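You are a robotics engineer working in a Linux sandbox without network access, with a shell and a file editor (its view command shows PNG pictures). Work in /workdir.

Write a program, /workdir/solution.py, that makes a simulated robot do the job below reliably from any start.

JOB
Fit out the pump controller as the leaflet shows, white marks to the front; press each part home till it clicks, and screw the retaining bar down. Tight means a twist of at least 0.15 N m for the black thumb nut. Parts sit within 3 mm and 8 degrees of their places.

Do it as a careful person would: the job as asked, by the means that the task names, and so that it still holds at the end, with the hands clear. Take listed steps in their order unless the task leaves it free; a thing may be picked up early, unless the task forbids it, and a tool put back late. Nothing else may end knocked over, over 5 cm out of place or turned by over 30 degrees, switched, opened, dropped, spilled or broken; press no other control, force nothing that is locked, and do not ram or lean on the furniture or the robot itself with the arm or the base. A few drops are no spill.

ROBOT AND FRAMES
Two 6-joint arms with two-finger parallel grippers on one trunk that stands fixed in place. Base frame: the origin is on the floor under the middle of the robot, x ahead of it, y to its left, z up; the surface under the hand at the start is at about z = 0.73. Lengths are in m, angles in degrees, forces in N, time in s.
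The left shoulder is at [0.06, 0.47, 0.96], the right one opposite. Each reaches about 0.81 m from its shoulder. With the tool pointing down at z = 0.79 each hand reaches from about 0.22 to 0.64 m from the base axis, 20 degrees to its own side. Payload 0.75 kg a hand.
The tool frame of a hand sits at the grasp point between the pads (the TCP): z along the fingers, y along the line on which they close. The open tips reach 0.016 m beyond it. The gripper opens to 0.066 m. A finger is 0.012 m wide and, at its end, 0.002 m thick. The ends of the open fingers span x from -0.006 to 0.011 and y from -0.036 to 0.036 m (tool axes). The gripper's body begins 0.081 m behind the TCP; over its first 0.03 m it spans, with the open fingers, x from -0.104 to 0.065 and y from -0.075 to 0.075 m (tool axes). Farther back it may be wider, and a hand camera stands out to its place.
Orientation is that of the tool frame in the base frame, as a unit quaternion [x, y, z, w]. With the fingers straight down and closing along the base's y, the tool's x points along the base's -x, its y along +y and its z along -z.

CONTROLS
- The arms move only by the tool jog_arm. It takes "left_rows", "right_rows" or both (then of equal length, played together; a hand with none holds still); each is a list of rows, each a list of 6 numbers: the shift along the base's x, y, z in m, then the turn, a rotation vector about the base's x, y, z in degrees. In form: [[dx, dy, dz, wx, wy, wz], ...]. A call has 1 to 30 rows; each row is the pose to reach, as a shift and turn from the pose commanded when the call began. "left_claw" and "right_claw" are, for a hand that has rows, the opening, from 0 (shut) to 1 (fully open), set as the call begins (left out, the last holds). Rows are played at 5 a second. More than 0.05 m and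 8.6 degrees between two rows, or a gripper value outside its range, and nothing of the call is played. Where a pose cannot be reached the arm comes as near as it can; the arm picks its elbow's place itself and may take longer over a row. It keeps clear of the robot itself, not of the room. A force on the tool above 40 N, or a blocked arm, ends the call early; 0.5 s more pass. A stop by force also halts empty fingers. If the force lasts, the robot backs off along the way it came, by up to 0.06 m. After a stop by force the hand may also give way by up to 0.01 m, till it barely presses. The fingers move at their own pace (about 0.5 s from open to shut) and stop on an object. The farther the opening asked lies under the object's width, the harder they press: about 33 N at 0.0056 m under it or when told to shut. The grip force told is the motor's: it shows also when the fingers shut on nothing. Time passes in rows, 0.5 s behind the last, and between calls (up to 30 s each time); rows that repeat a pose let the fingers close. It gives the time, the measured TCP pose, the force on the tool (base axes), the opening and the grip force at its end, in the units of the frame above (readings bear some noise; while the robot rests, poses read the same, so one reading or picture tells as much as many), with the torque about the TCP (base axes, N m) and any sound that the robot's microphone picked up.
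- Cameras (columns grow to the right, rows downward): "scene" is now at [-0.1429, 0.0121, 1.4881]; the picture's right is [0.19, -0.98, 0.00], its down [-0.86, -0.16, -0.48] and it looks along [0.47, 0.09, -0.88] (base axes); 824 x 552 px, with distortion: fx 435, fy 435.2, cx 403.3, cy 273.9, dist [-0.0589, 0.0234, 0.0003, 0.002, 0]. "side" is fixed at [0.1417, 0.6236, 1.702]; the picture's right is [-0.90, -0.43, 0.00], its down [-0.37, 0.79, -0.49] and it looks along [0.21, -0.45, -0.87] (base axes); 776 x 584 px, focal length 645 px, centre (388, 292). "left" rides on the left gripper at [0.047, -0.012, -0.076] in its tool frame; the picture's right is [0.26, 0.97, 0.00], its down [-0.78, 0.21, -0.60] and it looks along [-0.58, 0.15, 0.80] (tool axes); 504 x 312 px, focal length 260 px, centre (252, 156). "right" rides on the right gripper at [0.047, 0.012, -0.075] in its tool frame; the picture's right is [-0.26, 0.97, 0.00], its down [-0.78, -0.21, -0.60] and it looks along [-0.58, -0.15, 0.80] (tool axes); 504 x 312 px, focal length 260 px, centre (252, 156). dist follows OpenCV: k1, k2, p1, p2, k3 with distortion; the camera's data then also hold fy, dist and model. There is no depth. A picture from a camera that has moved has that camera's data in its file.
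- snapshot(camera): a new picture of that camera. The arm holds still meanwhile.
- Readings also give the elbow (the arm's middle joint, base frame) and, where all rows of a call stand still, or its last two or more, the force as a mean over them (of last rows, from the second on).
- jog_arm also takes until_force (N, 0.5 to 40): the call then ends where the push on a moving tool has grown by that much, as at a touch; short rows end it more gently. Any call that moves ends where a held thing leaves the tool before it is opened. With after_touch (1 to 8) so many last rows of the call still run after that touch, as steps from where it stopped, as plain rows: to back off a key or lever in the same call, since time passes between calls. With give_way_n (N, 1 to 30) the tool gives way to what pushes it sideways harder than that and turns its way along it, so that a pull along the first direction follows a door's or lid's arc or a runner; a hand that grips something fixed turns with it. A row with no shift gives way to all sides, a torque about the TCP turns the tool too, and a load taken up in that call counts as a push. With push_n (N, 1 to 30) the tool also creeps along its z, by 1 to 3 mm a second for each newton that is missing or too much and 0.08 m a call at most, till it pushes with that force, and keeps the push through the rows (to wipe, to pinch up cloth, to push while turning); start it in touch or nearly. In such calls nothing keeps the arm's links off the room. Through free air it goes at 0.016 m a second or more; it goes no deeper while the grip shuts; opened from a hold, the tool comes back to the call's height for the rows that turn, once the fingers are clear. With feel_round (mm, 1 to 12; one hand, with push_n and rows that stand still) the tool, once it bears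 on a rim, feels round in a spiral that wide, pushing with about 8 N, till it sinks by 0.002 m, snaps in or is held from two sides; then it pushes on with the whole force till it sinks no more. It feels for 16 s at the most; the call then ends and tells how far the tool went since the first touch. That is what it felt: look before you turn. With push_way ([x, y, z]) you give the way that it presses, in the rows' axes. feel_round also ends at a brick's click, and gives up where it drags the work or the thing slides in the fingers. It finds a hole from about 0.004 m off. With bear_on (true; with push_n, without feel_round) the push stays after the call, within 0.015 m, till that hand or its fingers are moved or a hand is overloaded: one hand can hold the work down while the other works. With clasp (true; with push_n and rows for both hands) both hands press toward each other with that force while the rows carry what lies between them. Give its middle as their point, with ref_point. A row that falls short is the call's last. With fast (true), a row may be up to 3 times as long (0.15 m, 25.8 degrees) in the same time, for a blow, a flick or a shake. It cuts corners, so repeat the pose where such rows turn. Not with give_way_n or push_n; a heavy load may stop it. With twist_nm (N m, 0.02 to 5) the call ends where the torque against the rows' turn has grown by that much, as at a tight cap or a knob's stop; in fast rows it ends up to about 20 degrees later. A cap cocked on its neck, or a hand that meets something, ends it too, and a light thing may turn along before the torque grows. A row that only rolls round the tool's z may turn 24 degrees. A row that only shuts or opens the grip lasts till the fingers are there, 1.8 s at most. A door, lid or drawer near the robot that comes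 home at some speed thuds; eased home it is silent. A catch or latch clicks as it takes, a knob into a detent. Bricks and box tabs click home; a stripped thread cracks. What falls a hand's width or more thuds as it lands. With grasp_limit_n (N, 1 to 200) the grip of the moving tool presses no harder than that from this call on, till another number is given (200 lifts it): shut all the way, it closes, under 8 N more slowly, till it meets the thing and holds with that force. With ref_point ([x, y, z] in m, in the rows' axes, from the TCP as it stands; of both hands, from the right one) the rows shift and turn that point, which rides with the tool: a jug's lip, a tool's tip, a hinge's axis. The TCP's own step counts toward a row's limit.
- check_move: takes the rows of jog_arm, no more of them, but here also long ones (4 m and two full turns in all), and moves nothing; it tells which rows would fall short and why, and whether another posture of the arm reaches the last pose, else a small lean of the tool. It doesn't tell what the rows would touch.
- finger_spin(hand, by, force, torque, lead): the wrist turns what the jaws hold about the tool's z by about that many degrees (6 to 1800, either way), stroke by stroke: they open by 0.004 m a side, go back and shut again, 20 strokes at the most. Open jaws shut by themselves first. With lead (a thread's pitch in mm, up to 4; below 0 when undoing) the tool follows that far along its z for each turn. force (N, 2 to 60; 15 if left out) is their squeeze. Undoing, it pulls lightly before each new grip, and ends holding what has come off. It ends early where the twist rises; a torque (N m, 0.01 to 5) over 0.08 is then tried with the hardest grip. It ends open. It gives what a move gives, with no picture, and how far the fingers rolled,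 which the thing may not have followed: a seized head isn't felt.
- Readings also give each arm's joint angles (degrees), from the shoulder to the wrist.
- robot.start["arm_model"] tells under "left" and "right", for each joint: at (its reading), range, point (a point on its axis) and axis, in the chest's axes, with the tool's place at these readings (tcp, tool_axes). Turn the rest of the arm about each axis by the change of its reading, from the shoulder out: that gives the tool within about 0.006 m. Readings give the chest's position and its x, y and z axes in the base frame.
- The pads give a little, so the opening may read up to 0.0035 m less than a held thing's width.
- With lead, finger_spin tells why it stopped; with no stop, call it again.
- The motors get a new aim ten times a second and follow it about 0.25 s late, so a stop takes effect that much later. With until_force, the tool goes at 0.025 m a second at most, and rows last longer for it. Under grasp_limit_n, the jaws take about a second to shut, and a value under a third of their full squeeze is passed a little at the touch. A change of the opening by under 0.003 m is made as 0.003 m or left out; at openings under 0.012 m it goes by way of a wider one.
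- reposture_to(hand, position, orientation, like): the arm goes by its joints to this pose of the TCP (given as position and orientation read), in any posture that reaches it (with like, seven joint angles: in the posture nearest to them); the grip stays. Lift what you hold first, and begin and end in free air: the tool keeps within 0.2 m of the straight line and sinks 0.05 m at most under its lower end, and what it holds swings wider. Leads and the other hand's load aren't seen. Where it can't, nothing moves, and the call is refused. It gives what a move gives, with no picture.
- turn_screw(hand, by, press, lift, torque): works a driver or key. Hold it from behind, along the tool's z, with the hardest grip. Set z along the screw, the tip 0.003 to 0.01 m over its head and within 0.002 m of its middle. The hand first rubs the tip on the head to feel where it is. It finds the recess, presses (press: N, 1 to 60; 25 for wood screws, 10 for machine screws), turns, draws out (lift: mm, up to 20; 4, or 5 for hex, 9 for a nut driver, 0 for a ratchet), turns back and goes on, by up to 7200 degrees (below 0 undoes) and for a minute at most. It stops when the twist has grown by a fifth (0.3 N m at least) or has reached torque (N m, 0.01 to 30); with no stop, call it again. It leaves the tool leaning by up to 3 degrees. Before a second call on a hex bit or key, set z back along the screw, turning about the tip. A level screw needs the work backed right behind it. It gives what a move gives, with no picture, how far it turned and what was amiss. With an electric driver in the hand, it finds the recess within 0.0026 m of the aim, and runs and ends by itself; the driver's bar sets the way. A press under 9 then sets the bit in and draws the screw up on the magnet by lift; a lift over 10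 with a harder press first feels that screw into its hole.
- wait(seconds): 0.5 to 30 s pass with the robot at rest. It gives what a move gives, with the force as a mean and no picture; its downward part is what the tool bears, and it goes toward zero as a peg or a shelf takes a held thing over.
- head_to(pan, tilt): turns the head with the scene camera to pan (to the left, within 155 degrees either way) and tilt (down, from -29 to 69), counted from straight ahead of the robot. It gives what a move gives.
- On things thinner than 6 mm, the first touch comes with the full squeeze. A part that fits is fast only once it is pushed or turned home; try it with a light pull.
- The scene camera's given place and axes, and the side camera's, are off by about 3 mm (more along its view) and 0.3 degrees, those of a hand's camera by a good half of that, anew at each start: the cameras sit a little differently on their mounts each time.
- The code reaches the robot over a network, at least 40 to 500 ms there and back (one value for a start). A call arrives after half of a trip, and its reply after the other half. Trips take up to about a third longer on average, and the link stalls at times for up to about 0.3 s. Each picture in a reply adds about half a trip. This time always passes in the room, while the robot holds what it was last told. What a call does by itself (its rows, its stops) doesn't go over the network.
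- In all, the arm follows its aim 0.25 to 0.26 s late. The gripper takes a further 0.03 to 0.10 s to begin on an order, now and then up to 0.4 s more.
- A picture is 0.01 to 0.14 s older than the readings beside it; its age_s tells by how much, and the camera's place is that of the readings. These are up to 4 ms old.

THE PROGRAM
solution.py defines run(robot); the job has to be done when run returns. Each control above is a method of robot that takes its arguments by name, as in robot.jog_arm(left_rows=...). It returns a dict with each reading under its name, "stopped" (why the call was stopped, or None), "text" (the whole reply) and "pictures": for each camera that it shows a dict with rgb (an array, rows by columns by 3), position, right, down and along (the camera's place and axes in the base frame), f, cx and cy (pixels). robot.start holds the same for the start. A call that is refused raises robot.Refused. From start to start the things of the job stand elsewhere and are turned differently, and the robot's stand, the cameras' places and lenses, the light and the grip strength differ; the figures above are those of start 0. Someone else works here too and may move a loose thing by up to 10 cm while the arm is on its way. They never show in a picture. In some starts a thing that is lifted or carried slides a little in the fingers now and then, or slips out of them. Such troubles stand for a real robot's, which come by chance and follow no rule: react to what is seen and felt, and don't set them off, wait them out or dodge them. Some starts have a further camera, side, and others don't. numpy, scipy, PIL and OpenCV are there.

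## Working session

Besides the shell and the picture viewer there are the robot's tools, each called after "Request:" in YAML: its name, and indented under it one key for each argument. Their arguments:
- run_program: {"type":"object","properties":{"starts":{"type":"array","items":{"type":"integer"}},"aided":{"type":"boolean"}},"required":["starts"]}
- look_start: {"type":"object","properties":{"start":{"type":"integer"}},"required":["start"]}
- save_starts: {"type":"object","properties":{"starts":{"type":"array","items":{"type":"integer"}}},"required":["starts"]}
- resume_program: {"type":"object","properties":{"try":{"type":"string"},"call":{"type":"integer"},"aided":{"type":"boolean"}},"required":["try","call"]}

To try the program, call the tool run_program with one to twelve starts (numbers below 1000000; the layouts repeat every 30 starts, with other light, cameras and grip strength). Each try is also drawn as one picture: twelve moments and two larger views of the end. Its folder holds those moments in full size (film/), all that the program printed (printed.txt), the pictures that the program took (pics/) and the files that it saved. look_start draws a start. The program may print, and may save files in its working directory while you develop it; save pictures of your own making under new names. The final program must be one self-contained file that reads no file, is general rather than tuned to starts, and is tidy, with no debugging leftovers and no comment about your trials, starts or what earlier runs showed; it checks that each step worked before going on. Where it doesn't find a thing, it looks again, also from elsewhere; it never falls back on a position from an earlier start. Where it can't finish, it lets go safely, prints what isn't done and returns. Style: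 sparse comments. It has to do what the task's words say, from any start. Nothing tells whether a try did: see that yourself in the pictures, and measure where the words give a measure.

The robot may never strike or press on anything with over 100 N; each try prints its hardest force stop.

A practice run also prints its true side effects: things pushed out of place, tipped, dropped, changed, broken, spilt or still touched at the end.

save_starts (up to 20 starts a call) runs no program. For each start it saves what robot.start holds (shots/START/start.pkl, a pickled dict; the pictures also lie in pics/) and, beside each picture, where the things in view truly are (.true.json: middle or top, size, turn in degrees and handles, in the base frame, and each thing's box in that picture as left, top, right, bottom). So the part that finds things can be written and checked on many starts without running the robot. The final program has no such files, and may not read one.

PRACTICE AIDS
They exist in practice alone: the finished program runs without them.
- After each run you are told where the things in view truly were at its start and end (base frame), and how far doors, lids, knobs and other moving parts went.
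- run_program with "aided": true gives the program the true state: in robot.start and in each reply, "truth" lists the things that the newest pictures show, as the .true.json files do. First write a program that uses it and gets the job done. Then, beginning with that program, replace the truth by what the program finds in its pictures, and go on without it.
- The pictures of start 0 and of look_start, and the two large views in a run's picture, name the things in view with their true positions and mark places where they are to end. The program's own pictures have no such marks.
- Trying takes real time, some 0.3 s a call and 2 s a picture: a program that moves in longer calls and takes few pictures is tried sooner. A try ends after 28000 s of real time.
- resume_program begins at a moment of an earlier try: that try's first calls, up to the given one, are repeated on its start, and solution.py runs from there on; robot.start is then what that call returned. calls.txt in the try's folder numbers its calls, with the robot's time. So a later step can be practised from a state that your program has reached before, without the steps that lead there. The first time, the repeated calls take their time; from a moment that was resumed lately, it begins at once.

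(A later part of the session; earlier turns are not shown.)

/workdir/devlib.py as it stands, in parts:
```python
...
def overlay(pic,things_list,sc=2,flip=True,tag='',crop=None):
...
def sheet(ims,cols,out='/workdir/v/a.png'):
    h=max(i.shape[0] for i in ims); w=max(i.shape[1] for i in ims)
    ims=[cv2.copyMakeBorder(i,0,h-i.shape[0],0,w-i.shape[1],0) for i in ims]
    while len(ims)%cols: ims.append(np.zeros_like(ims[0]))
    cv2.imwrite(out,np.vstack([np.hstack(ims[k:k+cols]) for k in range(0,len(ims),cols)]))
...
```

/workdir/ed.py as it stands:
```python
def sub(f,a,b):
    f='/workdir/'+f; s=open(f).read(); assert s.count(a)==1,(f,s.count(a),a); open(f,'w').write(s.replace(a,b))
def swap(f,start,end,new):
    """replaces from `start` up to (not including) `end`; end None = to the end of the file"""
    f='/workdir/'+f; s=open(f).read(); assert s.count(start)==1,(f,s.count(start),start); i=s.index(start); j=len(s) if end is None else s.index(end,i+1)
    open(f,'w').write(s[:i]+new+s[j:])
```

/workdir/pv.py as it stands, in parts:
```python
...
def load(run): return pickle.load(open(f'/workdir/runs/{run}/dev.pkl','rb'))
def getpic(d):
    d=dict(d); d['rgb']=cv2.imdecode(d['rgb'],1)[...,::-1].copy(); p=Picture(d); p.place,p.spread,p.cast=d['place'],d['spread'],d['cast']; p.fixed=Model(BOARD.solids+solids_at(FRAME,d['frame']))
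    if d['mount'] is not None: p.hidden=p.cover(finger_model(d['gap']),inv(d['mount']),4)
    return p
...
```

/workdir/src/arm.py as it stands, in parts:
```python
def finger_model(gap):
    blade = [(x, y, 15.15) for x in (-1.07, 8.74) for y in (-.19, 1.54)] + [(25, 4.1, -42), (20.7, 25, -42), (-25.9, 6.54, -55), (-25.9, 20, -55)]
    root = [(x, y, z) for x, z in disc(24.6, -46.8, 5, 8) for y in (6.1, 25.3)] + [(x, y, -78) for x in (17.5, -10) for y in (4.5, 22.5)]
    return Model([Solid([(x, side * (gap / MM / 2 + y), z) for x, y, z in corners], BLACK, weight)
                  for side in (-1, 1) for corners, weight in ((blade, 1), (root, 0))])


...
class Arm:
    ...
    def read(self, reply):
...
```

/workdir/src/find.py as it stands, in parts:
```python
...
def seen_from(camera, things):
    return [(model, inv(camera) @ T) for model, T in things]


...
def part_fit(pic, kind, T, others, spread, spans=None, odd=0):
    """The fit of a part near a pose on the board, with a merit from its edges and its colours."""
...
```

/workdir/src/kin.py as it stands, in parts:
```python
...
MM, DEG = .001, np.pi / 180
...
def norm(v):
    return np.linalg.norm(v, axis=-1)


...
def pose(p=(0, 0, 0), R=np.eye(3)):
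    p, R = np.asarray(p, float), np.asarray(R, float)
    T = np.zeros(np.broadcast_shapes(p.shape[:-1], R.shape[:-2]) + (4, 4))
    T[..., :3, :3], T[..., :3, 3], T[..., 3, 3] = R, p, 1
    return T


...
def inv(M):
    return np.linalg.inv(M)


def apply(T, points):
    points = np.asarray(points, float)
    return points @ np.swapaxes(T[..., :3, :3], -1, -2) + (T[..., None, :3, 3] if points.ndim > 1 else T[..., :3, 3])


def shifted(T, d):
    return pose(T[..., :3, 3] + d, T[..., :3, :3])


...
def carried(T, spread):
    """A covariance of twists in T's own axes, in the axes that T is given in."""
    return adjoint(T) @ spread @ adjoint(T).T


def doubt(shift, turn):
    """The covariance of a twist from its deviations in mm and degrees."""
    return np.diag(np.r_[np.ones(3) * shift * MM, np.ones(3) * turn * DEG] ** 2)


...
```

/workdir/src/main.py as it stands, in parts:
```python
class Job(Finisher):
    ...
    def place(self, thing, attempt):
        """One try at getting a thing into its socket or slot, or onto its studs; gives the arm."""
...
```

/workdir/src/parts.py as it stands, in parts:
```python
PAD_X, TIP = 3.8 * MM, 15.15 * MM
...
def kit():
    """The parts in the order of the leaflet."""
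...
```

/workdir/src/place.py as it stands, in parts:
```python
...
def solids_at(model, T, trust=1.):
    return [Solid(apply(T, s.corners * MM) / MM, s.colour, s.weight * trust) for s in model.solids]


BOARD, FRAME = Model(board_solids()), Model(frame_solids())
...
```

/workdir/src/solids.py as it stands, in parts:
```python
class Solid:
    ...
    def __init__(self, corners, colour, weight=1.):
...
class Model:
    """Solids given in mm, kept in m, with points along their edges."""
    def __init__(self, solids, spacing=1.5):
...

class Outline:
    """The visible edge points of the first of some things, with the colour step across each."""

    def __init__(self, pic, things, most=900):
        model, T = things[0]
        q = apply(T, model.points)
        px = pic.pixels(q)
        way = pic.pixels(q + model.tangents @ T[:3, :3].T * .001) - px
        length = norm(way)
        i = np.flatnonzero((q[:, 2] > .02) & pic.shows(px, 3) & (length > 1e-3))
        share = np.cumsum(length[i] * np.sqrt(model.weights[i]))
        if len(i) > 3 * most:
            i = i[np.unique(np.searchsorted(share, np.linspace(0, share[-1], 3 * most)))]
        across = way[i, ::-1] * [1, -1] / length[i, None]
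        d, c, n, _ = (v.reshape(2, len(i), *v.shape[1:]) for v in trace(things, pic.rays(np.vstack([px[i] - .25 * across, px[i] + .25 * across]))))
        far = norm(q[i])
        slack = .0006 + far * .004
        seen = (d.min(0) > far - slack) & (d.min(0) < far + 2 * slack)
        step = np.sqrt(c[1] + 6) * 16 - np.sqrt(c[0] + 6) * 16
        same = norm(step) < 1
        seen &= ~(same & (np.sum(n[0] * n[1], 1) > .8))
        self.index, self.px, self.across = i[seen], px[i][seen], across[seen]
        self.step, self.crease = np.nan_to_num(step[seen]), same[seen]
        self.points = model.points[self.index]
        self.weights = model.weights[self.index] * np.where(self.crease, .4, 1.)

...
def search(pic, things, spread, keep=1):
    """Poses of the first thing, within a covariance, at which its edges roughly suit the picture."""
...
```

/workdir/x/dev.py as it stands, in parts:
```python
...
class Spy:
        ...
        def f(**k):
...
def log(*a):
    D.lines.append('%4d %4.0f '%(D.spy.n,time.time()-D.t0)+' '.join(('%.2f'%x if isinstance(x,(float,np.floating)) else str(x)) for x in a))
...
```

View /workdir/v/a.png

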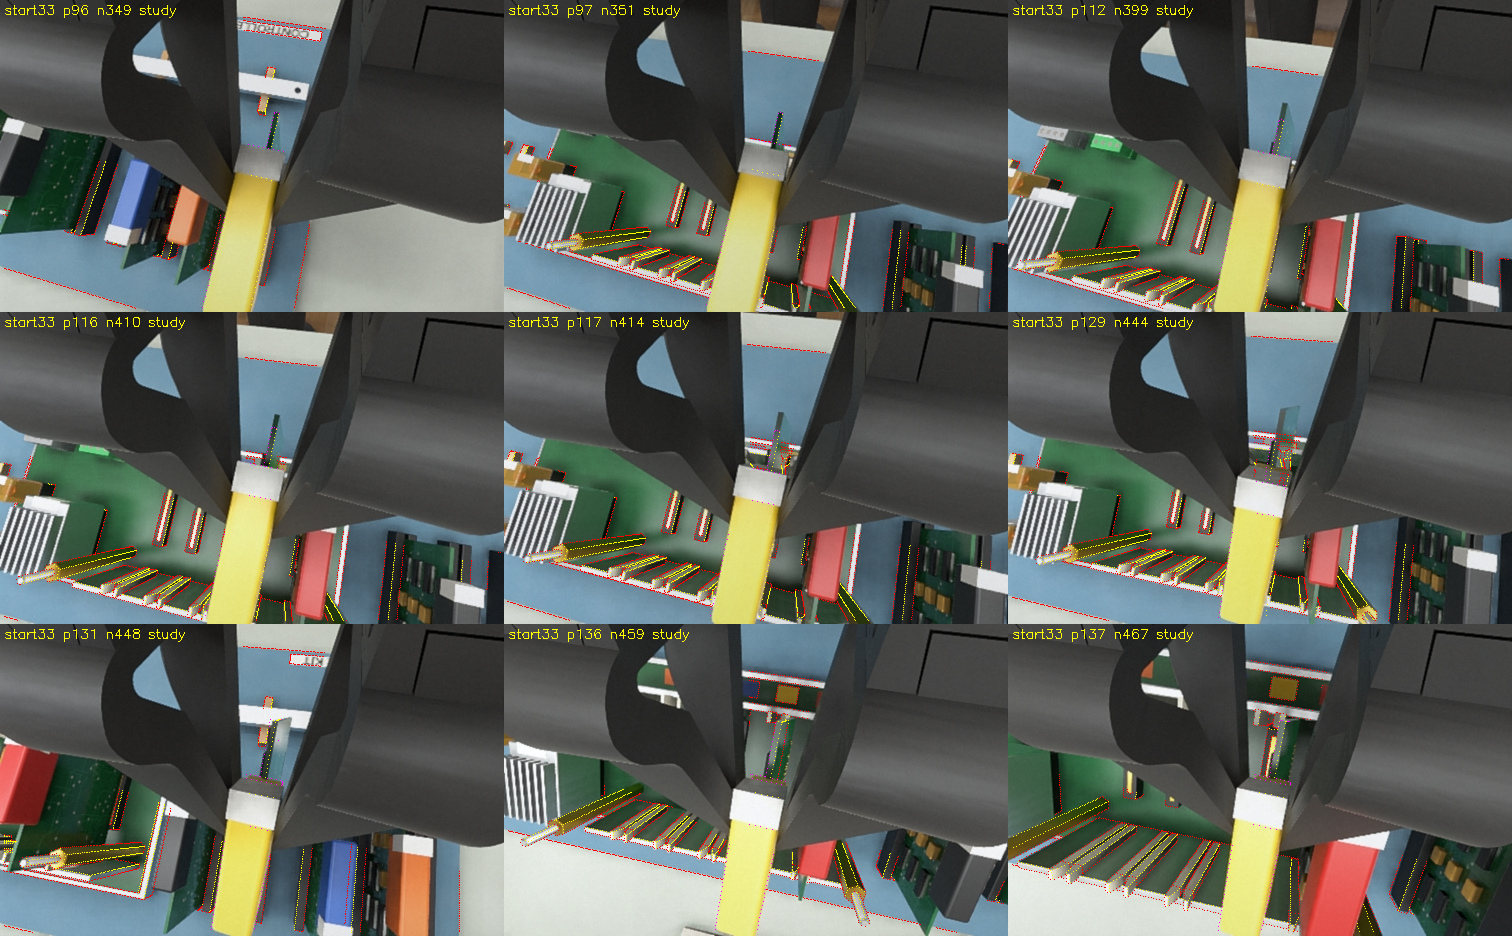

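```bash
cd /workdir && cat > t15.py <<'EOF'
from pv import *
K=kit(); ims=[]
for a in sys.argv[1:]:
    if 'start' in a: R=load(a); name=a; continue
    k=int(a); d=R['pics'][k]; p=getpic(d); i,T=d['show'][-1]
    ims.append(overlay(p,[seen_from(p.place,[(K[i].kind.model,T)])],sc=3,flip=True,crop=(np.array([245,160]),65),tag=f'{name[4:]} p{k}'))
sheet(ims,4)
EOF
python t15.py 037_start33 96 97 112 116 117 129 133 136 193 195 198 199
```

```text
(no output)
```

View /workdir/v/a.png

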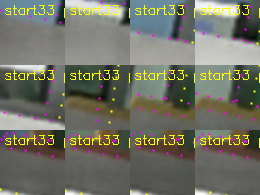

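```bash
cd /workdir && sed -i 's/,65),tag/,390),tag/; s/\[245,160\]/[243,165]/' t15.py; python t15.py 037_start33 96 97 112 116 117 129 133 136 193 195 198 199
```

```text
(no output)
```

View /workdir/v/a.png

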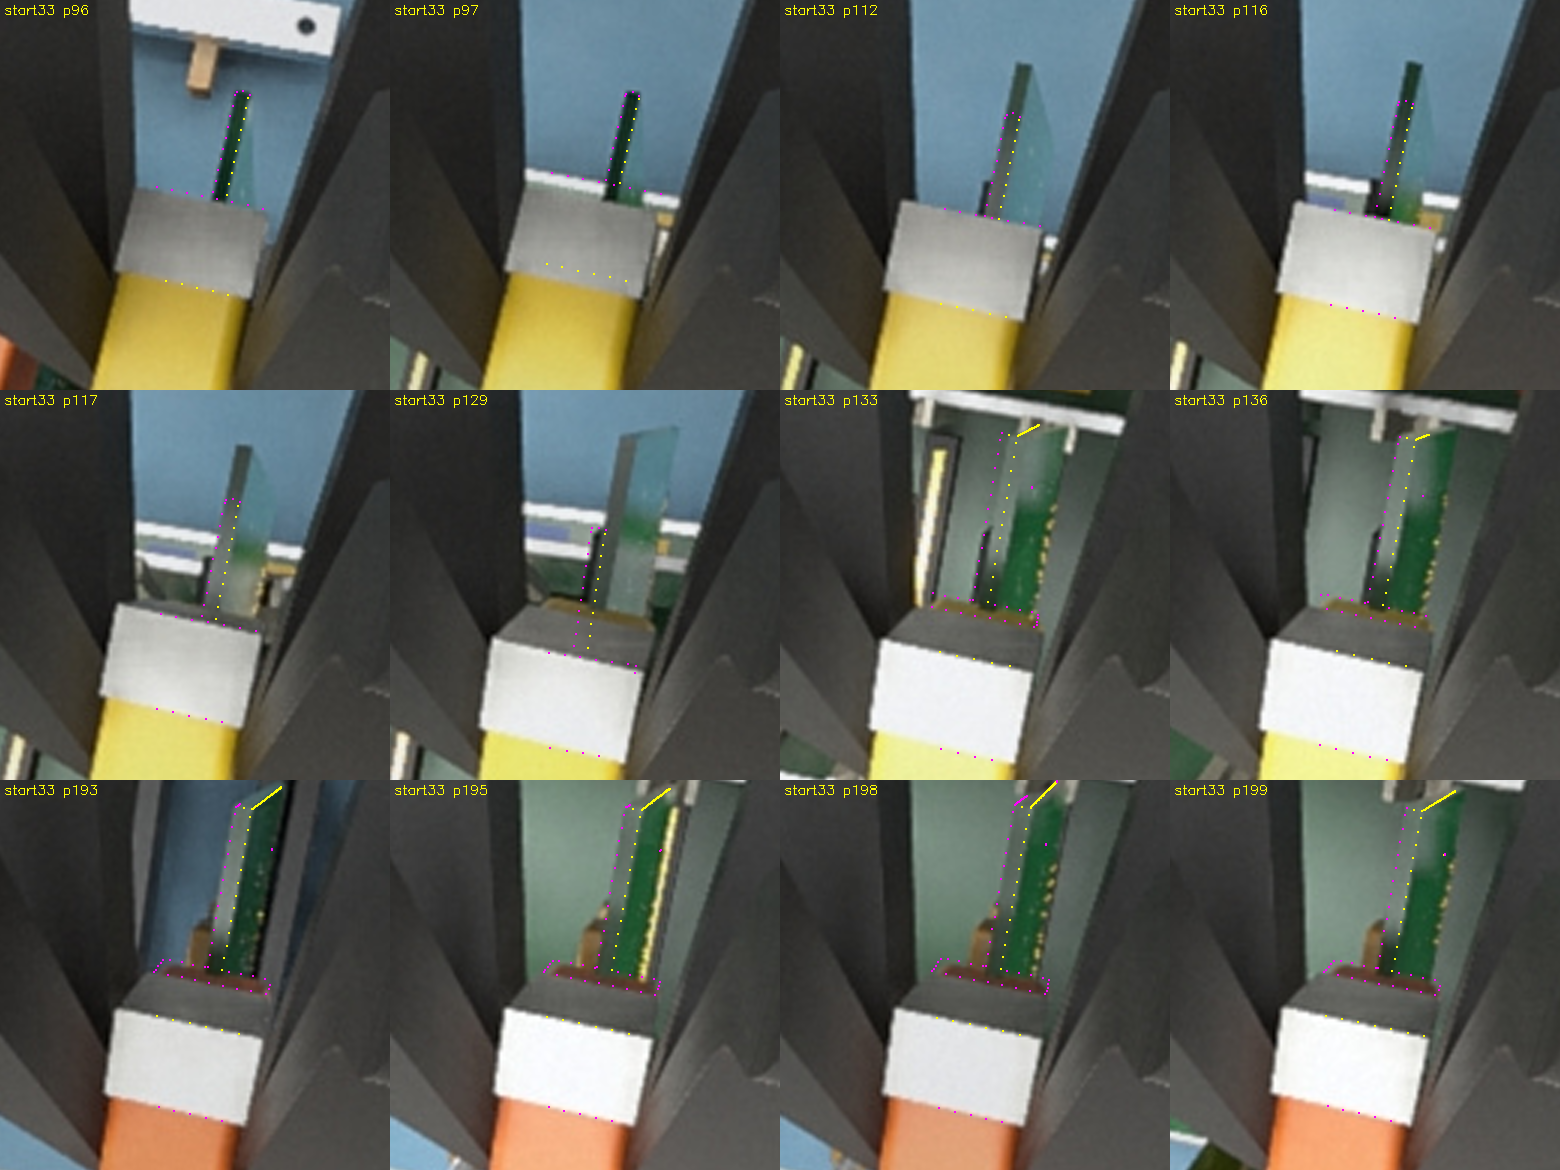

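```bash
cd /workdir && cat > t16.py <<'EOF'
from pv import *
import glob,re,os
K=kit()
def flat(G,kind):
    # project a grasp on to the jaws' middle plane
    c=np.array([-4,0,96])*MM
    y=G[:3,1]; s=np.sign(y[1]); ax=np.cross(y,Y*s)
    R=Rotation.from_rotvec(ax).as_matrix(); p=apply(G,c)
    return pose(p*[1,0,1],R@G[:3,:3])@pose(-c)
rows=[]
for run in sorted(glob.glob('runs/03[47]_start*')):
    if not os.path.exists(run+'/dev.pkl'): continue
    R=load(run[5:]); L=open(run+'/log.txt').read().split('\n')
    lined=None
    for a,l in enumerate(L):
        m=re.search(r'study p(\d+)',l)
        if m: last=int(m[1])
        if ' lined ' in l: lined=last
        if re.search(r' IN 1 ',l):
            d=R['pics'][last]; i,T=d['show'][-1]
            if not K[i].kind.racked: continue
            e=R['pics'][lined]; G=e['mount']@inv(e['place'])@e['show'][-1][1]
            tool=d['place']@inv(d['mount']); seat=d['frame']@K[i].seat
            pts=np.array([[-50,0,8],[50,0,8],[0,0,60],[0,0,96]])*MM
            ya=apply(inv(seat)@tool@G,pts)[:,1]/MM; yb=apply(inv(seat)@tool@flat(G,K[i].kind),pts)[:,1]/MM
            s=np.sign(G[1,1]); dev=apply(G,pts)[:,1]/MM*s
            rows.append(np.r_[ya,yb,dev]); print(run[5:],K[i].name[:4],'tilt %2.0f'%(np.arccos(-tool[2,2])/DEG),ya.round(1),yb.round(1),dev.round(1))
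rows=np.array(rows); print(rows.mean(0).round(2)); print(rows.std(0).round(2))
EOF
python t16.py | tail -50; sed -n 1,135p src/solids.py | grep -n "class Model" -A48
```

```text
037_start23 red  tilt  2 [1.2 0.7 0.9 0.8] [-1.2 -1.3 -0.1  0.7] [2.4 2.  1.  0.2]
037_start23 yell tilt  5 [0.5 0.6 0.4 0.3] [-0.2 -0.1 -0.1 -0.1] [0.7 0.6 0.5 0.5]
037_start23 blue tilt  3 [0.8 0.6 0.8 0.8] [1.4 1.7 1.3 1.1] [-0.6 -1.  -0.5 -0.3]
037_start23 blac tilt  1 [1.4 1.3 0.9 0.6] [-0.1  0.   0.2  0.4] [1.5 1.3 0.7 0.3]
037_start23 oran tilt  1 [1.6 0.9 1.  0.9] [-0.3 -0.3  0.2  0.6] [1.9 1.1 0.8 0.3]
037_start24 red  tilt  0 [-0.3 -0.7 -0.3 -0.2] [ 0.3  0.3 -0.1 -0.4] [-0.6 -1.  -0.2  0.1]
037_start24 yell tilt  5 [-0.1  0.5  0.2  0.3] [-1.2 -0.2 -0.3  0. ] [1.1 0.7 0.5 0.3]
037_start24 blue tilt  3 [-0.  -0.6 -0.1 -0. ] [1.9 1.5 0.8 0.2] [-1.9 -2.1 -0.9 -0.2]
037_start24 blac tilt  6 [1.  1.2 1.1 1. ] [0.2 0.4 0.5 0.6] [0.8 0.8 0.6 0.5]
037_start24 oran tilt  5 [-0.2  0.2  0.   0.1] [-0.8  0.3 -0.3 -0.3] [ 0.6 -0.1  0.3  0.3]
037_start25 red  tilt  1 [0.9 0.3 0.7 0.8] [-0.   0.   0.4  0.6] [0.9 0.3 0.3 0.1]
037_start25 yell tilt  5 [1.1 0.9 0.9 0.9] [0.3 0.3 0.5 0.6] [0.8 0.5 0.4 0.3]
037_start25 blue tilt  3 [0.8 0.5 0.5 0.4] [1.3 0.7 0.7 0.5] [-0.5 -0.2 -0.2 -0.2]
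037_start25 blac tilt  1 [0.4 0.2 0.4 0.4] [-0.1  0.2  0.1  0.1] [ 0.5 -0.   0.3  0.3]
037_start25 oran tilt  1 [1.1 0.2 0.5 0.5] [0.9 0.6 0.4 0.2] [ 0.2 -0.3  0.1  0.3]
037_start26 red  tilt  1 [0.9 1.2 1.  0.9] [0.6 0.9 0.6 0.5] [0.3 0.2 0.4 0.4]
037_start26 yell tilt  5 [0.7 0.5 0.6 0.5] [-0.1  0.1  0.   0.1] [0.8 0.5 0.5 0.4]
037_start26 blue tilt  1 [1.3 1.2 0.8 0.4] [2.  1.  1.2 0.9] [-0.7  0.2 -0.4 -0.5]
037_start26 blac tilt 10 [1.4 1.2 0.9 0.6] [2.5 2.5 1.7 1.1] [-1.1 -1.3 -0.8 -0.5]
037_start26 oran tilt  8 [1.  1.2 1.  0.9] [2.7 2.6 1.9 1.3] [-1.7 -1.4 -0.9 -0.4]
037_start31 red  tilt  3 [0.9 0.9 0.9 0.9] [1.2 1.5 1.  0.7] [-0.3 -0.6 -0.1  0.2]
037_start31 yell tilt  4 [1.5 1.3 1.  0.8] [-0.5 -0.3  0.2  0.6] [2.  1.7 0.9 0.2]
037_start31 blue tilt 16 [ 0.3 -0.  -0.4 -0.7] [ 1.1  0.6  0.3 -0.1] [-0.8 -0.7 -0.7 -0.6]
037_start31 blac tilt 21 [-0.4 -0.5 -0.3 -0.3] [0.7 0.4 0.3 0.2] [-1.1 -0.9 -0.7 -0.4]
037_start31 oran tilt 30 [0.9 0.9 0.5 0.2] [1.8 0.5 0.8 0.5] [-0.9  0.4 -0.3 -0.3]
037_start33 red  tilt 25 [-0.3 -0.2 -0.4 -0.6] [ 0.4 -0.1 -0.2 -0.4] [-0.6 -0.1 -0.3 -0.2]
037_start33 blue tilt 34 [ 0.2  0.3  0.  -0.2] [ 0.4  0.3 -0.1 -0.3] [-0.1  0.   0.1  0.1]
037_start33 blac tilt 46 [2.3 2.4 1.1 0.3] [3.9 3.6 1.8 0.4] [-1.6 -1.2 -0.6 -0.1]
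037_start37 red  tilt  0 [ 0.5 -0.1  0.3  0.4] [ 0.2 -0.4  0.1  0.2] [0.3 0.3 0.2 0.2]
037_start37 yell tilt  0 [0.8 0.8 0.7 0.7] [-0.2  0.   0.2  0.4] [1.  0.8 0.5 0.2]
037_start37 blue tilt  8 [ 0.8  0.   0.2 -0. ] [1.4 1.  0.8 0.5] [-0.6 -0.9 -0.6 -0.6]
037_start37 blac tilt  0 [1.3 0.9 0.8 0.5] [0.1 0.  0.1 0.1] [1.2 0.8 0.7 0.5]
037_start37 oran tilt  0 [0.3 0.1 0.2 0.2] [-0.5 -0.8 -0.4 -0.3] [0.7 0.9 0.6 0.5]
037_start39 red  tilt  0 [ 0.6 -0.2  0.1  0. ] [-0.2 -0.7 -0.3 -0.2] [0.8 0.5 0.4 0.3]
037_start39 yell tilt  1 [1.2 1.9 1.3 1.1] [-0.4  0.3  0.3  0.6] [1.6 1.7 1.  0.5]
037_start39 blue tilt  2 [1.7 1.6 1.1 0.6] [2.3 1.7 1.4 1. ] [-0.6 -0.  -0.3 -0.3]
037_start39 blac tilt  0 [0.2 0.  0.3 0.4] [ 0.  -0.1 -0.1 -0.1] [0.2 0.1 0.4 0.5]
037_start39 oran tilt 11 [2.4 2.6 1.6 1. ] [4.5 4.6 2.4 1. ] [-2.  -2.  -0.8  0. ]
037_start44 red  tilt  1 [-0.  -0.6  0.   0.3] [0.1 0.8 0.3 0.3] [-0.2 -1.5 -0.3  0. ]
037_start44 yell tilt  5 [0.5 0.3 0.4 0.4] [-0.   0.2  0.  -0. ] [0.5 0.2 0.4 0.4]
037_start44 blue tilt  3 [ 0.1 -0.6 -0.1  0.1] [1.4 1.3 0.7 0.2] [-1.2 -1.9 -0.7 -0.1]
037_start44 blac tilt  6 [1.5 0.9 1.1 1. ] [0.6 1.  0.7 0.6] [ 0.8 -0.1  0.4  0.4]
037_start44 oran tilt  5 [0.2 0.3 0.3 0.3] [-0.8 -0.5 -0.3  0. ] [1.1 0.8 0.5 0.3]
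037_start51 red  tilt 19 [ 0.1  0.3 -0.  -0.2] [ 0.2 -0.5 -0.1 -0.1] [-0.1  0.7  0.1 -0.1]
037_start51 yell tilt 29 [1.4 1.2 1.  0.8] [2.1 2.1 1.3 0.7] [-0.7 -0.9 -0.3  0.1]
037_start51 blue tilt 35 [1.1 1.1 0.5 0. ] [ 1.8  1.9  0.7 -0. ] [-0.7 -0.8 -0.3  0. ]
037_start51 blac tilt 40 [-0.2  0.6 -0.3 -0.6] [ 1.9  2.7  0.6 -0.6] [-2.1 -2.2 -0.9  0. ]
037_start51 oran tilt 56 [-0.3 -0.2  0.4  0.9] [-0.7  0.1  0.7  1.4] [ 0.4 -0.3 -0.2 -0.4]
[ 0.72  0.6   0.51  0.41  0.59  0.62  0.44  0.33  0.13 -0.03  0.07  0.08]
[0.64 0.71 0.48 0.45 1.19 1.1  0.61 0.46 1.05 0.97 0.53 0.31]
37:class Model:
38-    """Solids given in mm, kept in m, with points along their edges."""
39-
40-    def __init__(self, solids, spacing=1.5):
41-        self.solids = solids
42-        most = max(len(s.planes) for s in solids)
43-        self.planes = np.array([np.vstack([s.planes] + [s.planes[:1]] * (most - len(s.planes))) for s in solids]) * [1, 1, 1, .001]
44-        self.low = np.array([s.corners.min(0) for s in solids]) / 1000
45-        self.high = np.array([s.corners.max(0) for s in solids]) / 1000
46-        self.colours = np.array([s.colour for s in solids])
47-        self.corners = np.vstack([s.corners for s in solids]) / 1000
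48-        first = np.cumsum([0] + [len(s.corners) for s in solids])
49-        rows = []
50-        for k, s in enumerate(solids):
51-            for a, b in s.edges if s.weight else ():
52-                n = int(np.linalg.norm(s.corners[a] - s.corners[b]) / spacing)
53-                rows += [(a + first[k], b + first[k], (i + .5) / n, s.weight, k) for i in range(n)]
54-        rows = np.array(rows).reshape(-1, 5)
55-        self.ends, self.along, self.weights, self.owner = rows[:, :2].astype(int), rows[:, 2], rows[:, 3], rows[:, 4].astype(int)
56-        a, b = self.corners[self.ends[:, 0]], self.corners[self.ends[:, 1]]
57-        self.points, self.tangents = a + (b - a) * self.along[:, None], unit(b - a)
58-
59-    def cast(self, origin, rays):
60-        """Distance, solid and face normal of the first thing each ray meets."""
61-        depth, which, normal = np.full(len(rays), np.inf), np.full(len(rays), -1), np.zeros((len(rays), 3))
62-        step = 1 / np.where(np.abs(rays) < 1e-9, 1e-9, rays).astype('f4')
63-        near, far = np.float32(0), np.float32(np.inf)
64-        for k in range(3):
65-            a = np.outer(step[:, k], (self.low[:, k] - origin[k]).astype('f4'))
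66-            b = np.outer(step[:, k], (self.high[:, k] - origin[k]).astype('f4'))
67-            near, far = np.maximum(near, np.minimum(a, b)), np.minimum(far, np.maximum(a, b))
68-        i, j = np.nonzero(near <= far)
69-        rate = np.einsum('nfk,nk->nf', self.planes[j, :, :3], rays[i])
70-        rate[np.abs(rate) < 1e-12] = 1e-12
71-        t = (self.planes[..., 3] - self.planes[..., :3] @ origin)[j] / rate
72-        enter = np.where(rate < 0, t, -np.inf)
73-        face, t0 = enter.argmax(1), enter.max(1)
74-        hit = np.flatnonzero((t0 < np.where(rate > 0, t, np.inf).min(1)) & (t0 > 0))
75-        hit = hit[np.argsort(-t0[hit])]
76-        depth[i[hit]], which[i[hit]], normal[i[hit]] = t0[hit], j[hit], self.planes[j[hit], face[hit], :3]
77-        return depth, which, normal
78-
79-    def distance(self, points, within):
80-        """A lower bound of each point's distance to the model, below zero inside it."""
81-        p = points.reshape(-1, 3)
82-        d = np.full(len(p), within)
83-        x, y, z = np.ascontiguousarray(p.T)
84-        for k in np.flatnonzero(np.all((self.low < p.max(0) + within) & (self.high > p.min(0) - within), 1)):
85-            low, high = self.low[k] - within, self.high[k] + within
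```

```bash
cd /workdir && sed -n 100,150p src/solids.py; grep -n "def overlay" -A22 devlib.py; cat > t15.py <<'EOF'
from pv import *
K=kit(); ims=[]
for a in sys.argv[1:]:
    if 'start' in a: R=load(a); name=a; continue
    k=int(a); d=R['pics'][k]; p=getpic(d); i,T=d['show'][-1]; p.hidden[:]=False
    F=(finger_model(d['gap']),inv(d['mount'])); C=(K[i].kind.model,inv(p.place)@T)
    ims.append(overlay(p,[[C,F],[F,C]],sc=2,flip=True,crop=(np.array([243,135]),390),tag=f'{name[4:]} p{k}'))
sheet(ims,4)
EOF
python t15.py 037_start33 96 193 85 037_start23 20 45 70 86 100
```

```text
        outermost = points[np.argsort(-norm(points - points.mean(0)))]
        return outermost[np.unique(np.floor(outermost / (spacing * MM)), axis=0, return_index=True)[1]]


class Picture:
    def __init__(self, data):
        self.rgb = np.asarray(data['rgb'])[..., :3]
        self.told = pose(data['position'], Rotation.from_matrix(np.array([data['right'], data['down'], data['along']]).T).as_matrix())
        self.f = np.array([data['f'], data.get('fy', data['f'])])
        self.centre = np.array([data['cx'], data['cy']]) - .5
        self.dist = np.asarray(data.get('dist', np.zeros(5)), float)
        self.size = np.array(self.rgb.shape[1::-1])
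        self.tone = cv2.GaussianBlur(np.sqrt(self.rgb.astype('f4') + 6) * 16, (0, 0), .6)
        self.hidden = np.zeros(self.rgb.shape[:2], bool)
        self.blurs = {}

    def blurred(self, width):
        if width not in self.blurs:
            self.blurs[width] = cv2.GaussianBlur(self.tone, (0, 0), width)
        return self.blurs[width]

    def cover(self, model, T, margin):
        """The pixels that a model takes up, widened by a margin."""
        mask = np.zeros(self.rgb.shape[:2], 'u1')
        for s in model.solids:
            px = np.clip(self.pixels(apply(T, s.corners * MM)), -2e4, 2e4)
            cv2.fillConvexPoly(mask, cv2.convexHull(np.rint(px * 16).astype('i4')), 1, shift=4)
        return cv2.dilate(mask, cv2.getStructuringElement(cv2.MORPH_ELLIPSE, (2 * margin + 1,) * 2)) > 0

    def warp(self, u):
        k1, k2, p1, p2, k3 = self.dist
        x, y = u[..., 0], u[..., 1]
        r = np.minimum(x * x + y * y, 2.5)
        g = 1 + r * (k1 + r * (k2 + r * k3))
        return np.stack([x * g + 2 * p1 * x * y + p2 * (r + 2 * x * x), y * g + p1 * (r + 2 * y * y) + 2 * p2 * x * y], -1)

    def pixels(self, q):
        """Pixels of points given in the camera's own axes."""
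        u = q[..., :2] / np.maximum(q[..., 2:], 1e-4)
        return (self.warp(u) if self.dist.any() else u) * self.f + self.centre

    def rays(self, px):
        goal = u = (np.asarray(px, float) - self.centre) / self.f
        for _ in range(8 * int(self.dist.any())):
            u = u + goal - self.warp(u)
        return unit(np.concatenate([u, np.ones_like(u[..., :1])], -1))

    def shows(self, px, margin=2):
        inside = np.all((px > margin) & (px < self.size - 1 - margin), -1)
        at = np.clip(np.rint(px), 0, self.size - 1).astype(int)
        return inside & ~self.hidden[at[..., 1], at[..., 0]]
4:def overlay(pic,things_list,sc=2,flip=True,tag='',crop=None):
5-    im=cv2.resize(np.ascontiguousarray(pic.rgb[...,::-1]),None,fx=sc,fy=sc,interpolation=cv2.INTER_CUBIC)
6-    for k,things in enumerate(things_list):
7-        o=Outline(pic,things,most=4000)
8-        for p,c in zip(o.px,o.crease):
9-            u=np.rint((p+.5)*sc-.5).astype(int); im[u[1]:u[1]+1+(sc>2.5),u[0]:u[0]+1+(sc>2.5)]=[(255,0,255),(0,0,255),(255,255,0)][k%3] if not c else (0,255,255)
10-    if crop is not None:
11-        c,w=crop; im=cv2.getRectSubPix(im,(w,w),tuple(float(v) for v in np.rint((np.array(c)+.5)*sc)-.5))
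12-    if flip: im=im[::-1,::-1].copy()
13-    cv2.putText(im,tag,(4,14),0,0.45,(0,255,255),1)
14-    return im
15-def sheet(ims,cols,out='/workdir/v/a.png'):
16-    h=max(i.shape[0] for i in ims); w=max(i.shape[1] for i in ims)
17-    ims=[cv2.copyMakeBorder(i,0,h-i.shape[0],0,w-i.shape[1],0) for i in ims]
18-    while len(ims)%cols: ims.append(np.zeros_like(ims[0]))
19-    cv2.imwrite(out,np.vstack([np.hstack(ims[k:k+cols]) for k in range(0,len(ims),cols)]))
20-np.set_printoptions(suppress=True,linewidth=200,precision=3)
```

View /workdir/v/a.png

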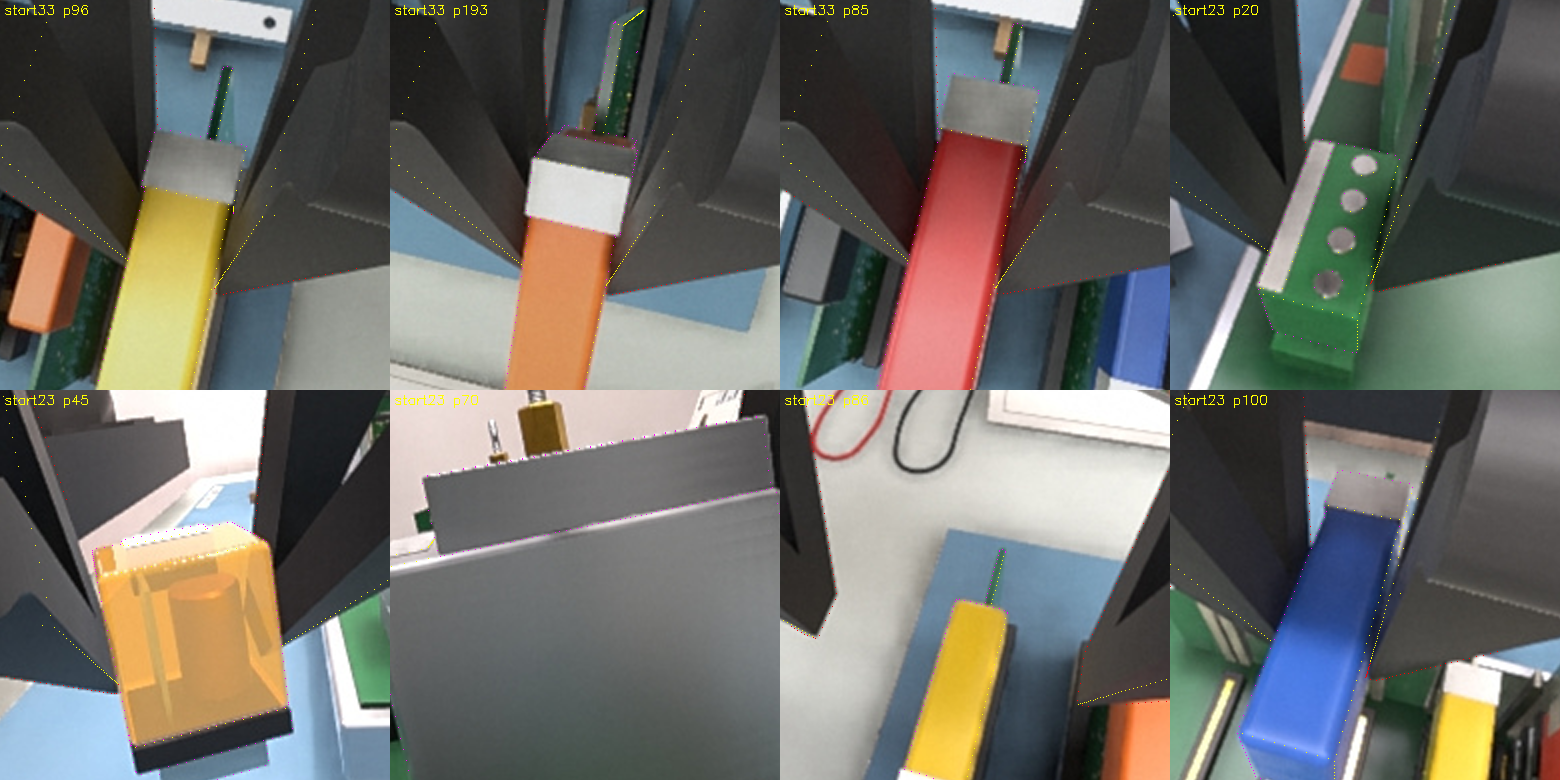

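```bash
cd /workdir && cp -r src old/src_037 && cat > t.py <<'EOF'
from ed import *
sub('src/solids.py','''        share = np.cumsum(length[i] * np.sqrt(model.weights[i]))
        if len(i) > 3 * most:
            i = i[np.unique(np.searchsorted(share, np.linspace(0, share[-1], 3 * most)))]
''','''        share, extent = np.cumsum(length[i] * np.sqrt(model.weights[i])), length ** LW / np.mean(length[i] ** LW) if len(i) else length
        if len(i) > 3 * most:
            i, extent = i[np.unique(np.searchsorted(share, np.linspace(0, share[-1], 3 * most)))], np.ones(len(px))
''')
sub('src/solids.py','''np.where(self.crease, .4, 1.)''','''np.where(self.crease, .4, 1.) * extent[self.index]''')
sub('src/solids.py','class Outline:','LW = 1\n\n\nclass Outline:')
EOF
python t.py; head -3 devlib.py; cat > t17.py <<'EOF'
from pv import *
import devlib,glob,re,os,copy
K=kit()
def flat(G,c):
    y=G[:3,1]; s=np.sign(y[1]); R=Rotation.from_rotvec(np.cross(y,Y*s)).as_matrix(); p=apply(G,c)
    return pose(p*[1,0,1],R@G[:3,:3])@pose(-c)
def carries(run):
    L=open(f'runs/{run}/log.txt').read().split('\n'); C=[]; 
    for a,l in enumerate(L):
        m=re.search(r'study p(\d+)',l)
        if m:
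            if 'picked True' in L[a+1] or 'DEEPER' in L[a+1] or not C: C.append([])
            C[-1].append([int(m[1]),''])
        elif C and ' lined ' in l: C[-1][-1][1]+='L'
        elif C and ' IN 1 ' in l: C[-1][-1][1]+='C'
        elif C and re.search(' IN (0|False)',l): C[-1][-1][1]+='F'
        elif C and ' IN True' in l: C[-1][-1][1]+='T'
    return C
def scene(d,i):
    fixed=Model(BOARD.solids+solids_at(FRAME,d['frame'])+[s for t,dn in zip(K,d['done']) if dn for s in solids_at(t.kind.model,d['frame']@t.seat,.5)])
    return fixed,[(fixed,pose())]+[(K[j].kind.model,S) for j,S in enumerate(d['poses']) if S is not None and j!=i and not d['done'][j]]
def held(pic,kind,before,mount,gap,others,unmask):
    tool=pic.place@inv(mount)
    if unmask: pic.hidden=np.zeros_like(pic.hidden); others=others+[(finger_model(gap+MM),tool)]
    def fit_near(grasp,shift,turn,*options):
        spread=carried(inv(grasp)@pose([PAD_X,0,.01]),doubt(shift,turn))
        return part_fit(pic,kind,tool@grasp,others,spread,*options)
    firm=fit_near(before,[.6,.4,.6],[.7,.8,.7],(5,3,2))
    slides=np.outer([0,.008,.016][:3 if kind.racked and firm.score<.45 else 1],-tool[2,:3])
    loose=max((fit_near(g,[4,.5,4],[2,9,2]) for g in shifted(before,slides)),key=lambda f:f.score)
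    return (firm if firm.score-.003*firm.surprise>loose.score-.05 else loose),firm,loose
def job(a):
    run,unmask,lw,which=a; Outline.__init__.__globals__['LW']=lw
    R=load(run); out=[]
    for c in carries(run):
        i=R['pics'][c[0][0]]['show'][-1][0]; kind=K[i].kind
        if i not in which: continue
        d=R['pics'][c[0][0]]; G=d['mount']@inv(d['place'])@d['show'][-1][1]
        if kind.racked: G=flat(G,np.array([-4,0,96])*MM)
        seq=[]
        for k,tag in c:
            d=R['pics'][k]; p=getpic(d); p.fixed,others=scene(d,i)
            fit,firm,loose=held(p,kind,G,d['mount'],d['gap'],others,unmask)
            N=d['mount']@fit.pose; moved=norm(apply(N,kind.model.corners)-apply(G,kind.model.corners)).max()/MM; G=N
            seq.append(dict(k=k,tag=tag,G=G,moved=moved,firm=firm.score,loose=loose.score,isloose=fit is loose,colour=fit.colour,tool=d['place']@inv(d['mount']),seat=d['frame']@K[i].seat,old=d['mount']@inv(d['place'])@d['show'][-1][1]))
        out.append((run,i,seq))
    return out
if __name__=='__main__':
    import multiprocessing as mp
    runs=[r[5:] for r in sorted(glob.glob(sys.argv[2])) if os.path.exists(r+'/dev.pkl')]
    with mp.Pool(2) as P: res=sum(P.map(job,[(r,int(sys.argv[3]),float(sys.argv[4]),eval(sys.argv[5])) for r in runs],1),[])
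    pickle.dump(res,open(f'v/held_{sys.argv[1]}.pkl','wb'))
EOF
cat > t18.py <<'EOF'
from pv import *
K=kit()
for name in sys.argv[1:]:
    res=pickle.load(open(f'v/held_{name}.pkl','rb'))
    for key in ('old','G') if name==sys.argv[1] else ('G',):
        E=[];big=[];jit=[]
        for run,i,seq in res:
            kind=K[i].kind; lined=None
            for a,s in enumerate(seq):
                if a:
                    mv=norm(apply(s[key],kind.model.corners)-apply(seq[a-1][key],kind.model.corners)).max()/MM
                    if mv>3: big.append('%s:%d%s(%.0f)'%(run[9:],s['k'],s['tag'],mv))
                    elif s['tag'] in('','L'): jit.append(mv)
                if 'L' in s['tag']: lined=s[key]
                if 'C' in s['tag'] and lined is not None:
                    pts=np.array([[-50,0,8],[50,0,8]])*MM if kind.racked else kind.tips
                    E.append(np.r_[(apply(inv(s['seat'])@s['tool']@lined,pts)-pts).ravel(),(apply(inv(s['seat'])@s['tool']@s[key],pts)-pts).ravel()]/MM)
        E=np.array(E); print(name,key,len(E),'mean',E.mean(0).round(1),'\n  std',E.std(0).round(2),'jit %.2f'%np.mean(jit),'firm %.2f'%np.mean([s['firm'] for r in res for s in r[2]]),'\n  ',len(big),' '.join(big))
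EOF
export OMP_NUM_THREADS=1 OPENBLAS_NUM_THREADS=1; time python t17.py a 'runs/037_*' 1 1 'range(5,10)'; python t18.py a
```

```text
import pickle,sys,time,os
MODS=open('/workdir/src/ORDER').read().split()
for f in MODS: exec(compile(open(f'/workdir/src/{f}.py').read(),f'/workdir/src/{f}.py','exec'))
a old 53 mean [-0.1  0.7 -0.9 -0.1  0.6 -0.8 -0.1  0.4 -0.9 -0.1  0.4 -0.8] 
  std [0.76 0.65 0.65 0.76 0.72 0.74 0.75 0.65 0.65 0.74 0.61 0.78] jit 0.56 firm 0.63 
   43 26:98(7) 26:102C(5) 26:107(7) 26:111F(13) 26:121(4) 26:135(6) 31:118(6) 31:119(4) 31:125(11) 31:127(8) 31:128(7) 33:97(10) 33:116L(8) 33:129F(6) 33:131(50) 33:132(4) 33:137T(4) 33:199(3) 37:108(5) 37:112F(11) 39:177(5) 39:186(7) 39:193F(24) 39:194(4) 39:195(20) 51:96(4) 51:126(5) 51:130(8) 51:139(32) 51:140(31) 51:141(4) 51:174(5) 51:175(9) 51:178(6) 51:180(4) 51:183(6) 51:186F(8) 51:187(5) 51:188(3) 51:190(6) 51:191(5) 51:192(7) 51:193L(7)
a G 53 mean [-0.2  0.8 -0.6 -0.2  0.6 -0.7 -0.2  0.4 -0.7 -0.2  0.3 -0.8] 
  std [1.44 0.8  1.17 1.47 0.82 1.18 1.37 0.78 1.17 1.38 0.74 1.21] jit 0.54 firm 0.63 
   7 31:121(17) 33:129F(38) 37:108(7) 37:112F(4) 39:186(6) 39:193F(7) 39:194(5)
real	1m26.207s
user	2m25.725s
sys	0m3.138s
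```

```bash
cd /workdir && cat > t19.py <<'EOF'
from pv import *
K=kit(); res=pickle.load(open(f'v/held_{sys.argv[1]}.pkl','rb'))
if len(sys.argv)==2:
  for run,i,seq in res:
    kind=K[i].kind
    d=[norm(apply(s['G'],kind.model.corners)-apply(s['old'],kind.model.corners)).max()/MM for s in seq]
    if max(d)>3:
        print(run,K[i].name,' '.join('%d%s:%.0f(%.0f/%.0f%s)'%(s['k'],s['tag'],x,100*s['firm'],100*s['loose'],'*'*s['isloose']) for s,x in zip(seq,d)))
        s=seq[-1]
        if 'C' in s['tag']: print('    ',*[((apply(inv(s['seat'])@s['tool']@s[key],kind.tips)-kind.tips)/MM).round(1).ravel() for key in('old','G')])
else:
  ims=[]
  for a in sys.argv[2:]:
    if 'start' in a: R=load(a); name=a; continue
    k=int(a); d=R['pics'][k]; p=getpic(d); p.hidden[:]=False
    i,s=[(i,s) for run,i,seq in res if run==name for s in seq if s['k']==k][0]
    F=(finger_model(d['gap']),inv(d['mount'])); C=(K[i].kind.model,inv(d['mount'])@s['G'])
    im=overlay(p,[[C,F]],sc=3,flip=False); c=int(3*np.clip(np.median(Outline(p,[C,F]).px[:,0]),70,430))
    im=im[:760,c-195:c+195][::-1,::-1].copy(); cv2.putText(im,f'{name[4:]} p{k}',(4,14),0,.5,(0,255,255),1); ims.append(im)
  sheet(ims,4)
EOF
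python t19.py a
```

```text
037_start25 blue card 105:3(61/62) 106:3(63/65) 107:4(61/62) 108:5(60/61) 109:5(60/61) 110L:5(61/62) 111:5(60/61) 112C:4(58/59)
     [ 0.8  0.  -0.8  0.8 -0.4 -0.6] [-2.5 -0.3  1.7 -2.5 -1.2 -2.3]
037_start26 blue card 97:2(57/57) 98:6(51/55) 99:7(56/60) 100L:6(51/55) 101:7(52/52) 102C:11(49/48)
     [ 3.5 -1.7 -1.8  3.4 -1.6  1.4] [-4.7  0.2  4.8 -5.2 -1.6 -4.2]
037_start26 black card 106:7(41/53*) 107:3(53/57) 108:3(56/56) 109:4(53/54) 110L:4(54/55) 111F:9(56/57) 112:8(61/62) 113:8(56/58) 114L:6(57/59) 115:7(56/59) 116C:8(58/59)
     [-1.6  0.4 -0.1 -1.6  0.4 -0.8] [ 5.4 -0.7 -3.9  5.1  0.2  3.4]
037_start26 orange card 120:5(56/56) 121:4(60/61) 122:4(61/61) 123:4(59/59) 124:4(58/58) 125:4(59/59) 126L:4(59/59) 127F:4(59/60) 128:4(58/58) 129:4(60/61) 130:5(59/59) 131L:5(60/60) 132F:4(60/60) 133:5(58/59) 134:5(58/59) 135:1(58/60) 136:1(61/62) 137L:1(62/62) 138:1(58/58) 139C:1(60/60)
     [-0.   0.2  0.9 -0.   0.5  0.9] [-0.6 -0.1  1.  -0.6 -0.2  0.4]
037_start31 black card 117:14(49/55*) 118:10(55/56) 119:7(49/52) 120:6(53/52) 121:12(43/49*) 122:12(47/47) 123:12(48/48) 124:13(47/47) 125:2(57/57) 126:3(56/56) 127:10(61/61) 128:3(61/61) 129:3(62/62)
037_start33 yellow card 96:1(73/73) 97:9(63/66) 98:8(72/66) 99:9(68/68) 100:10(66/67) 101:11(66/69) 102:11(74/75) 103:11(71/72) 104:11(70/70) 105:11(70/70) 106:10(72/71) 107:11(75/75) 108:11(72/71) 109:10(72/71) 110:10(71/70) 111:10(72/70) 112:10(67/68) 113:9(69/71) 114:8(71/72) 115:8(72/73) 116L:1(72/72) 117F:3(63/65) 118:3(64/65) 119:4(64/65) 120:4(63/66) 121:4(63/66) 122:4(64/68) 123L:5(66/67) 124F:5(59/59) 125:6(56/58) 126:7(58/59) 127:8(57/60) 128L:8(56/61) 129F:48(49/59*) 130:49(60/61) 131:7(63/64) 132:6(67/66) 133:6(58/58) 134:6(55/55) 135L:7(55/55) 136:6(60/60) 137T:8(61/60)
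037_start37 blue card 107:9(57/62*) 108:5(56/61*) 109:5(61/64) 110:5(57/57) 111L:5(57/58) 112F:1(57/62*) 113:2(63/63) 114:1(60/61) 115:1(59/59) 116L:1(59/59) 117:2(61/61) 118C:1(60/60)
     [-1.3  0.2  0.1 -1.3 -0.3 -0.4] [-0.3 -0.1  0.2 -0.3 -0.8  0.6]
037_start39 blue card 176:2(60/60) 177:5(59/60) 178:5(62/64) 179L:5(55/57) 180:5(56/57) 181C:4(48/51)
     [-0.7  0.6 -0.6 -0.7  0.7 -0.7] [-3.8  0.3  1.8 -3.9 -0.4 -2.4]
037_start39 black card 185:3(31/47*) 186:3(48/58*) 187:3(59/59) 188:3(56/57) 189:3(54/54) 190:3(55/55) 191L:4(53/53) 192:4(56/56) 193F:24(44/54*) 194:24(57/60*) 195:4(57/58) 196:3(54/55) 197:3(54/54) 198:3(54/54) 199:2(54/54) 200:2(54/54) 201:2(51/51) 202:2(58/58) 203:2(59/59) 204:2(56/58) 205:1(53/58)
037_start51 red card 92:0(69/69) 93:1(64/64) 94:3(51/57*) 95:4(60/60) 96:1(59/59) 97L:1(60/59) 98:1(64/64) 99C:1(66/66)
     [ 0.3 -0.3  0.3  0.3 -0.4 -0.2] [ 1.  -0.8  0.3  1.  -1.   0.5]
037_start51 blue card 114:1(58/60) 115:1(61/62) 116:2(57/57) 117:2(56/55) 118:2(57/57) 119:3(55/56) 120:2(60/61) 121:2(57/56) 122:2(55/55) 123:2(56/55) 124:2(57/59) 125:1(61/61) 126:5(53/56) 127:5(52/54) 128:6(52/56) 129:7(53/54) 130:3(60/60) 131:3(61/61) 132:2(54/56) 133:2(58/58) 134:2(57/58) 135:2(55/55) 136:2(57/58) 137:2(54/56) 138:2(50/51) 139:33(48/51) 140:2(61/62) 141:4(58/61) 142:3(59/60) 143:2(50/52) 144:2(52/53)
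037_start51 orange card 173:3(62/63) 174:8(65/65) 175:1(67/67) 176:1(63/63) 177:1(65/65) 178:6(65/65) 179:6(64/64) 180:5(65/65) 181:5(65/64) 182:6(67/67) 183:8(66/66) 184:8(68/68) 185L:9(67/67) 186F:6(69/69) 187:0(68/68) 188:3(63/63) 189:6(66/66) 190:1(68/68) 191:5(66/66) 192:8(66/66) 193L:6(66/67) 194:6(66/67) 195T:7(64/65)
```

```bash
cd /workdir && python t19.py a 037_start25 108 037_start26 97 99 112 037_start31 117 124 037_start39 178 037_start51 185
```

```text
(no output)
```

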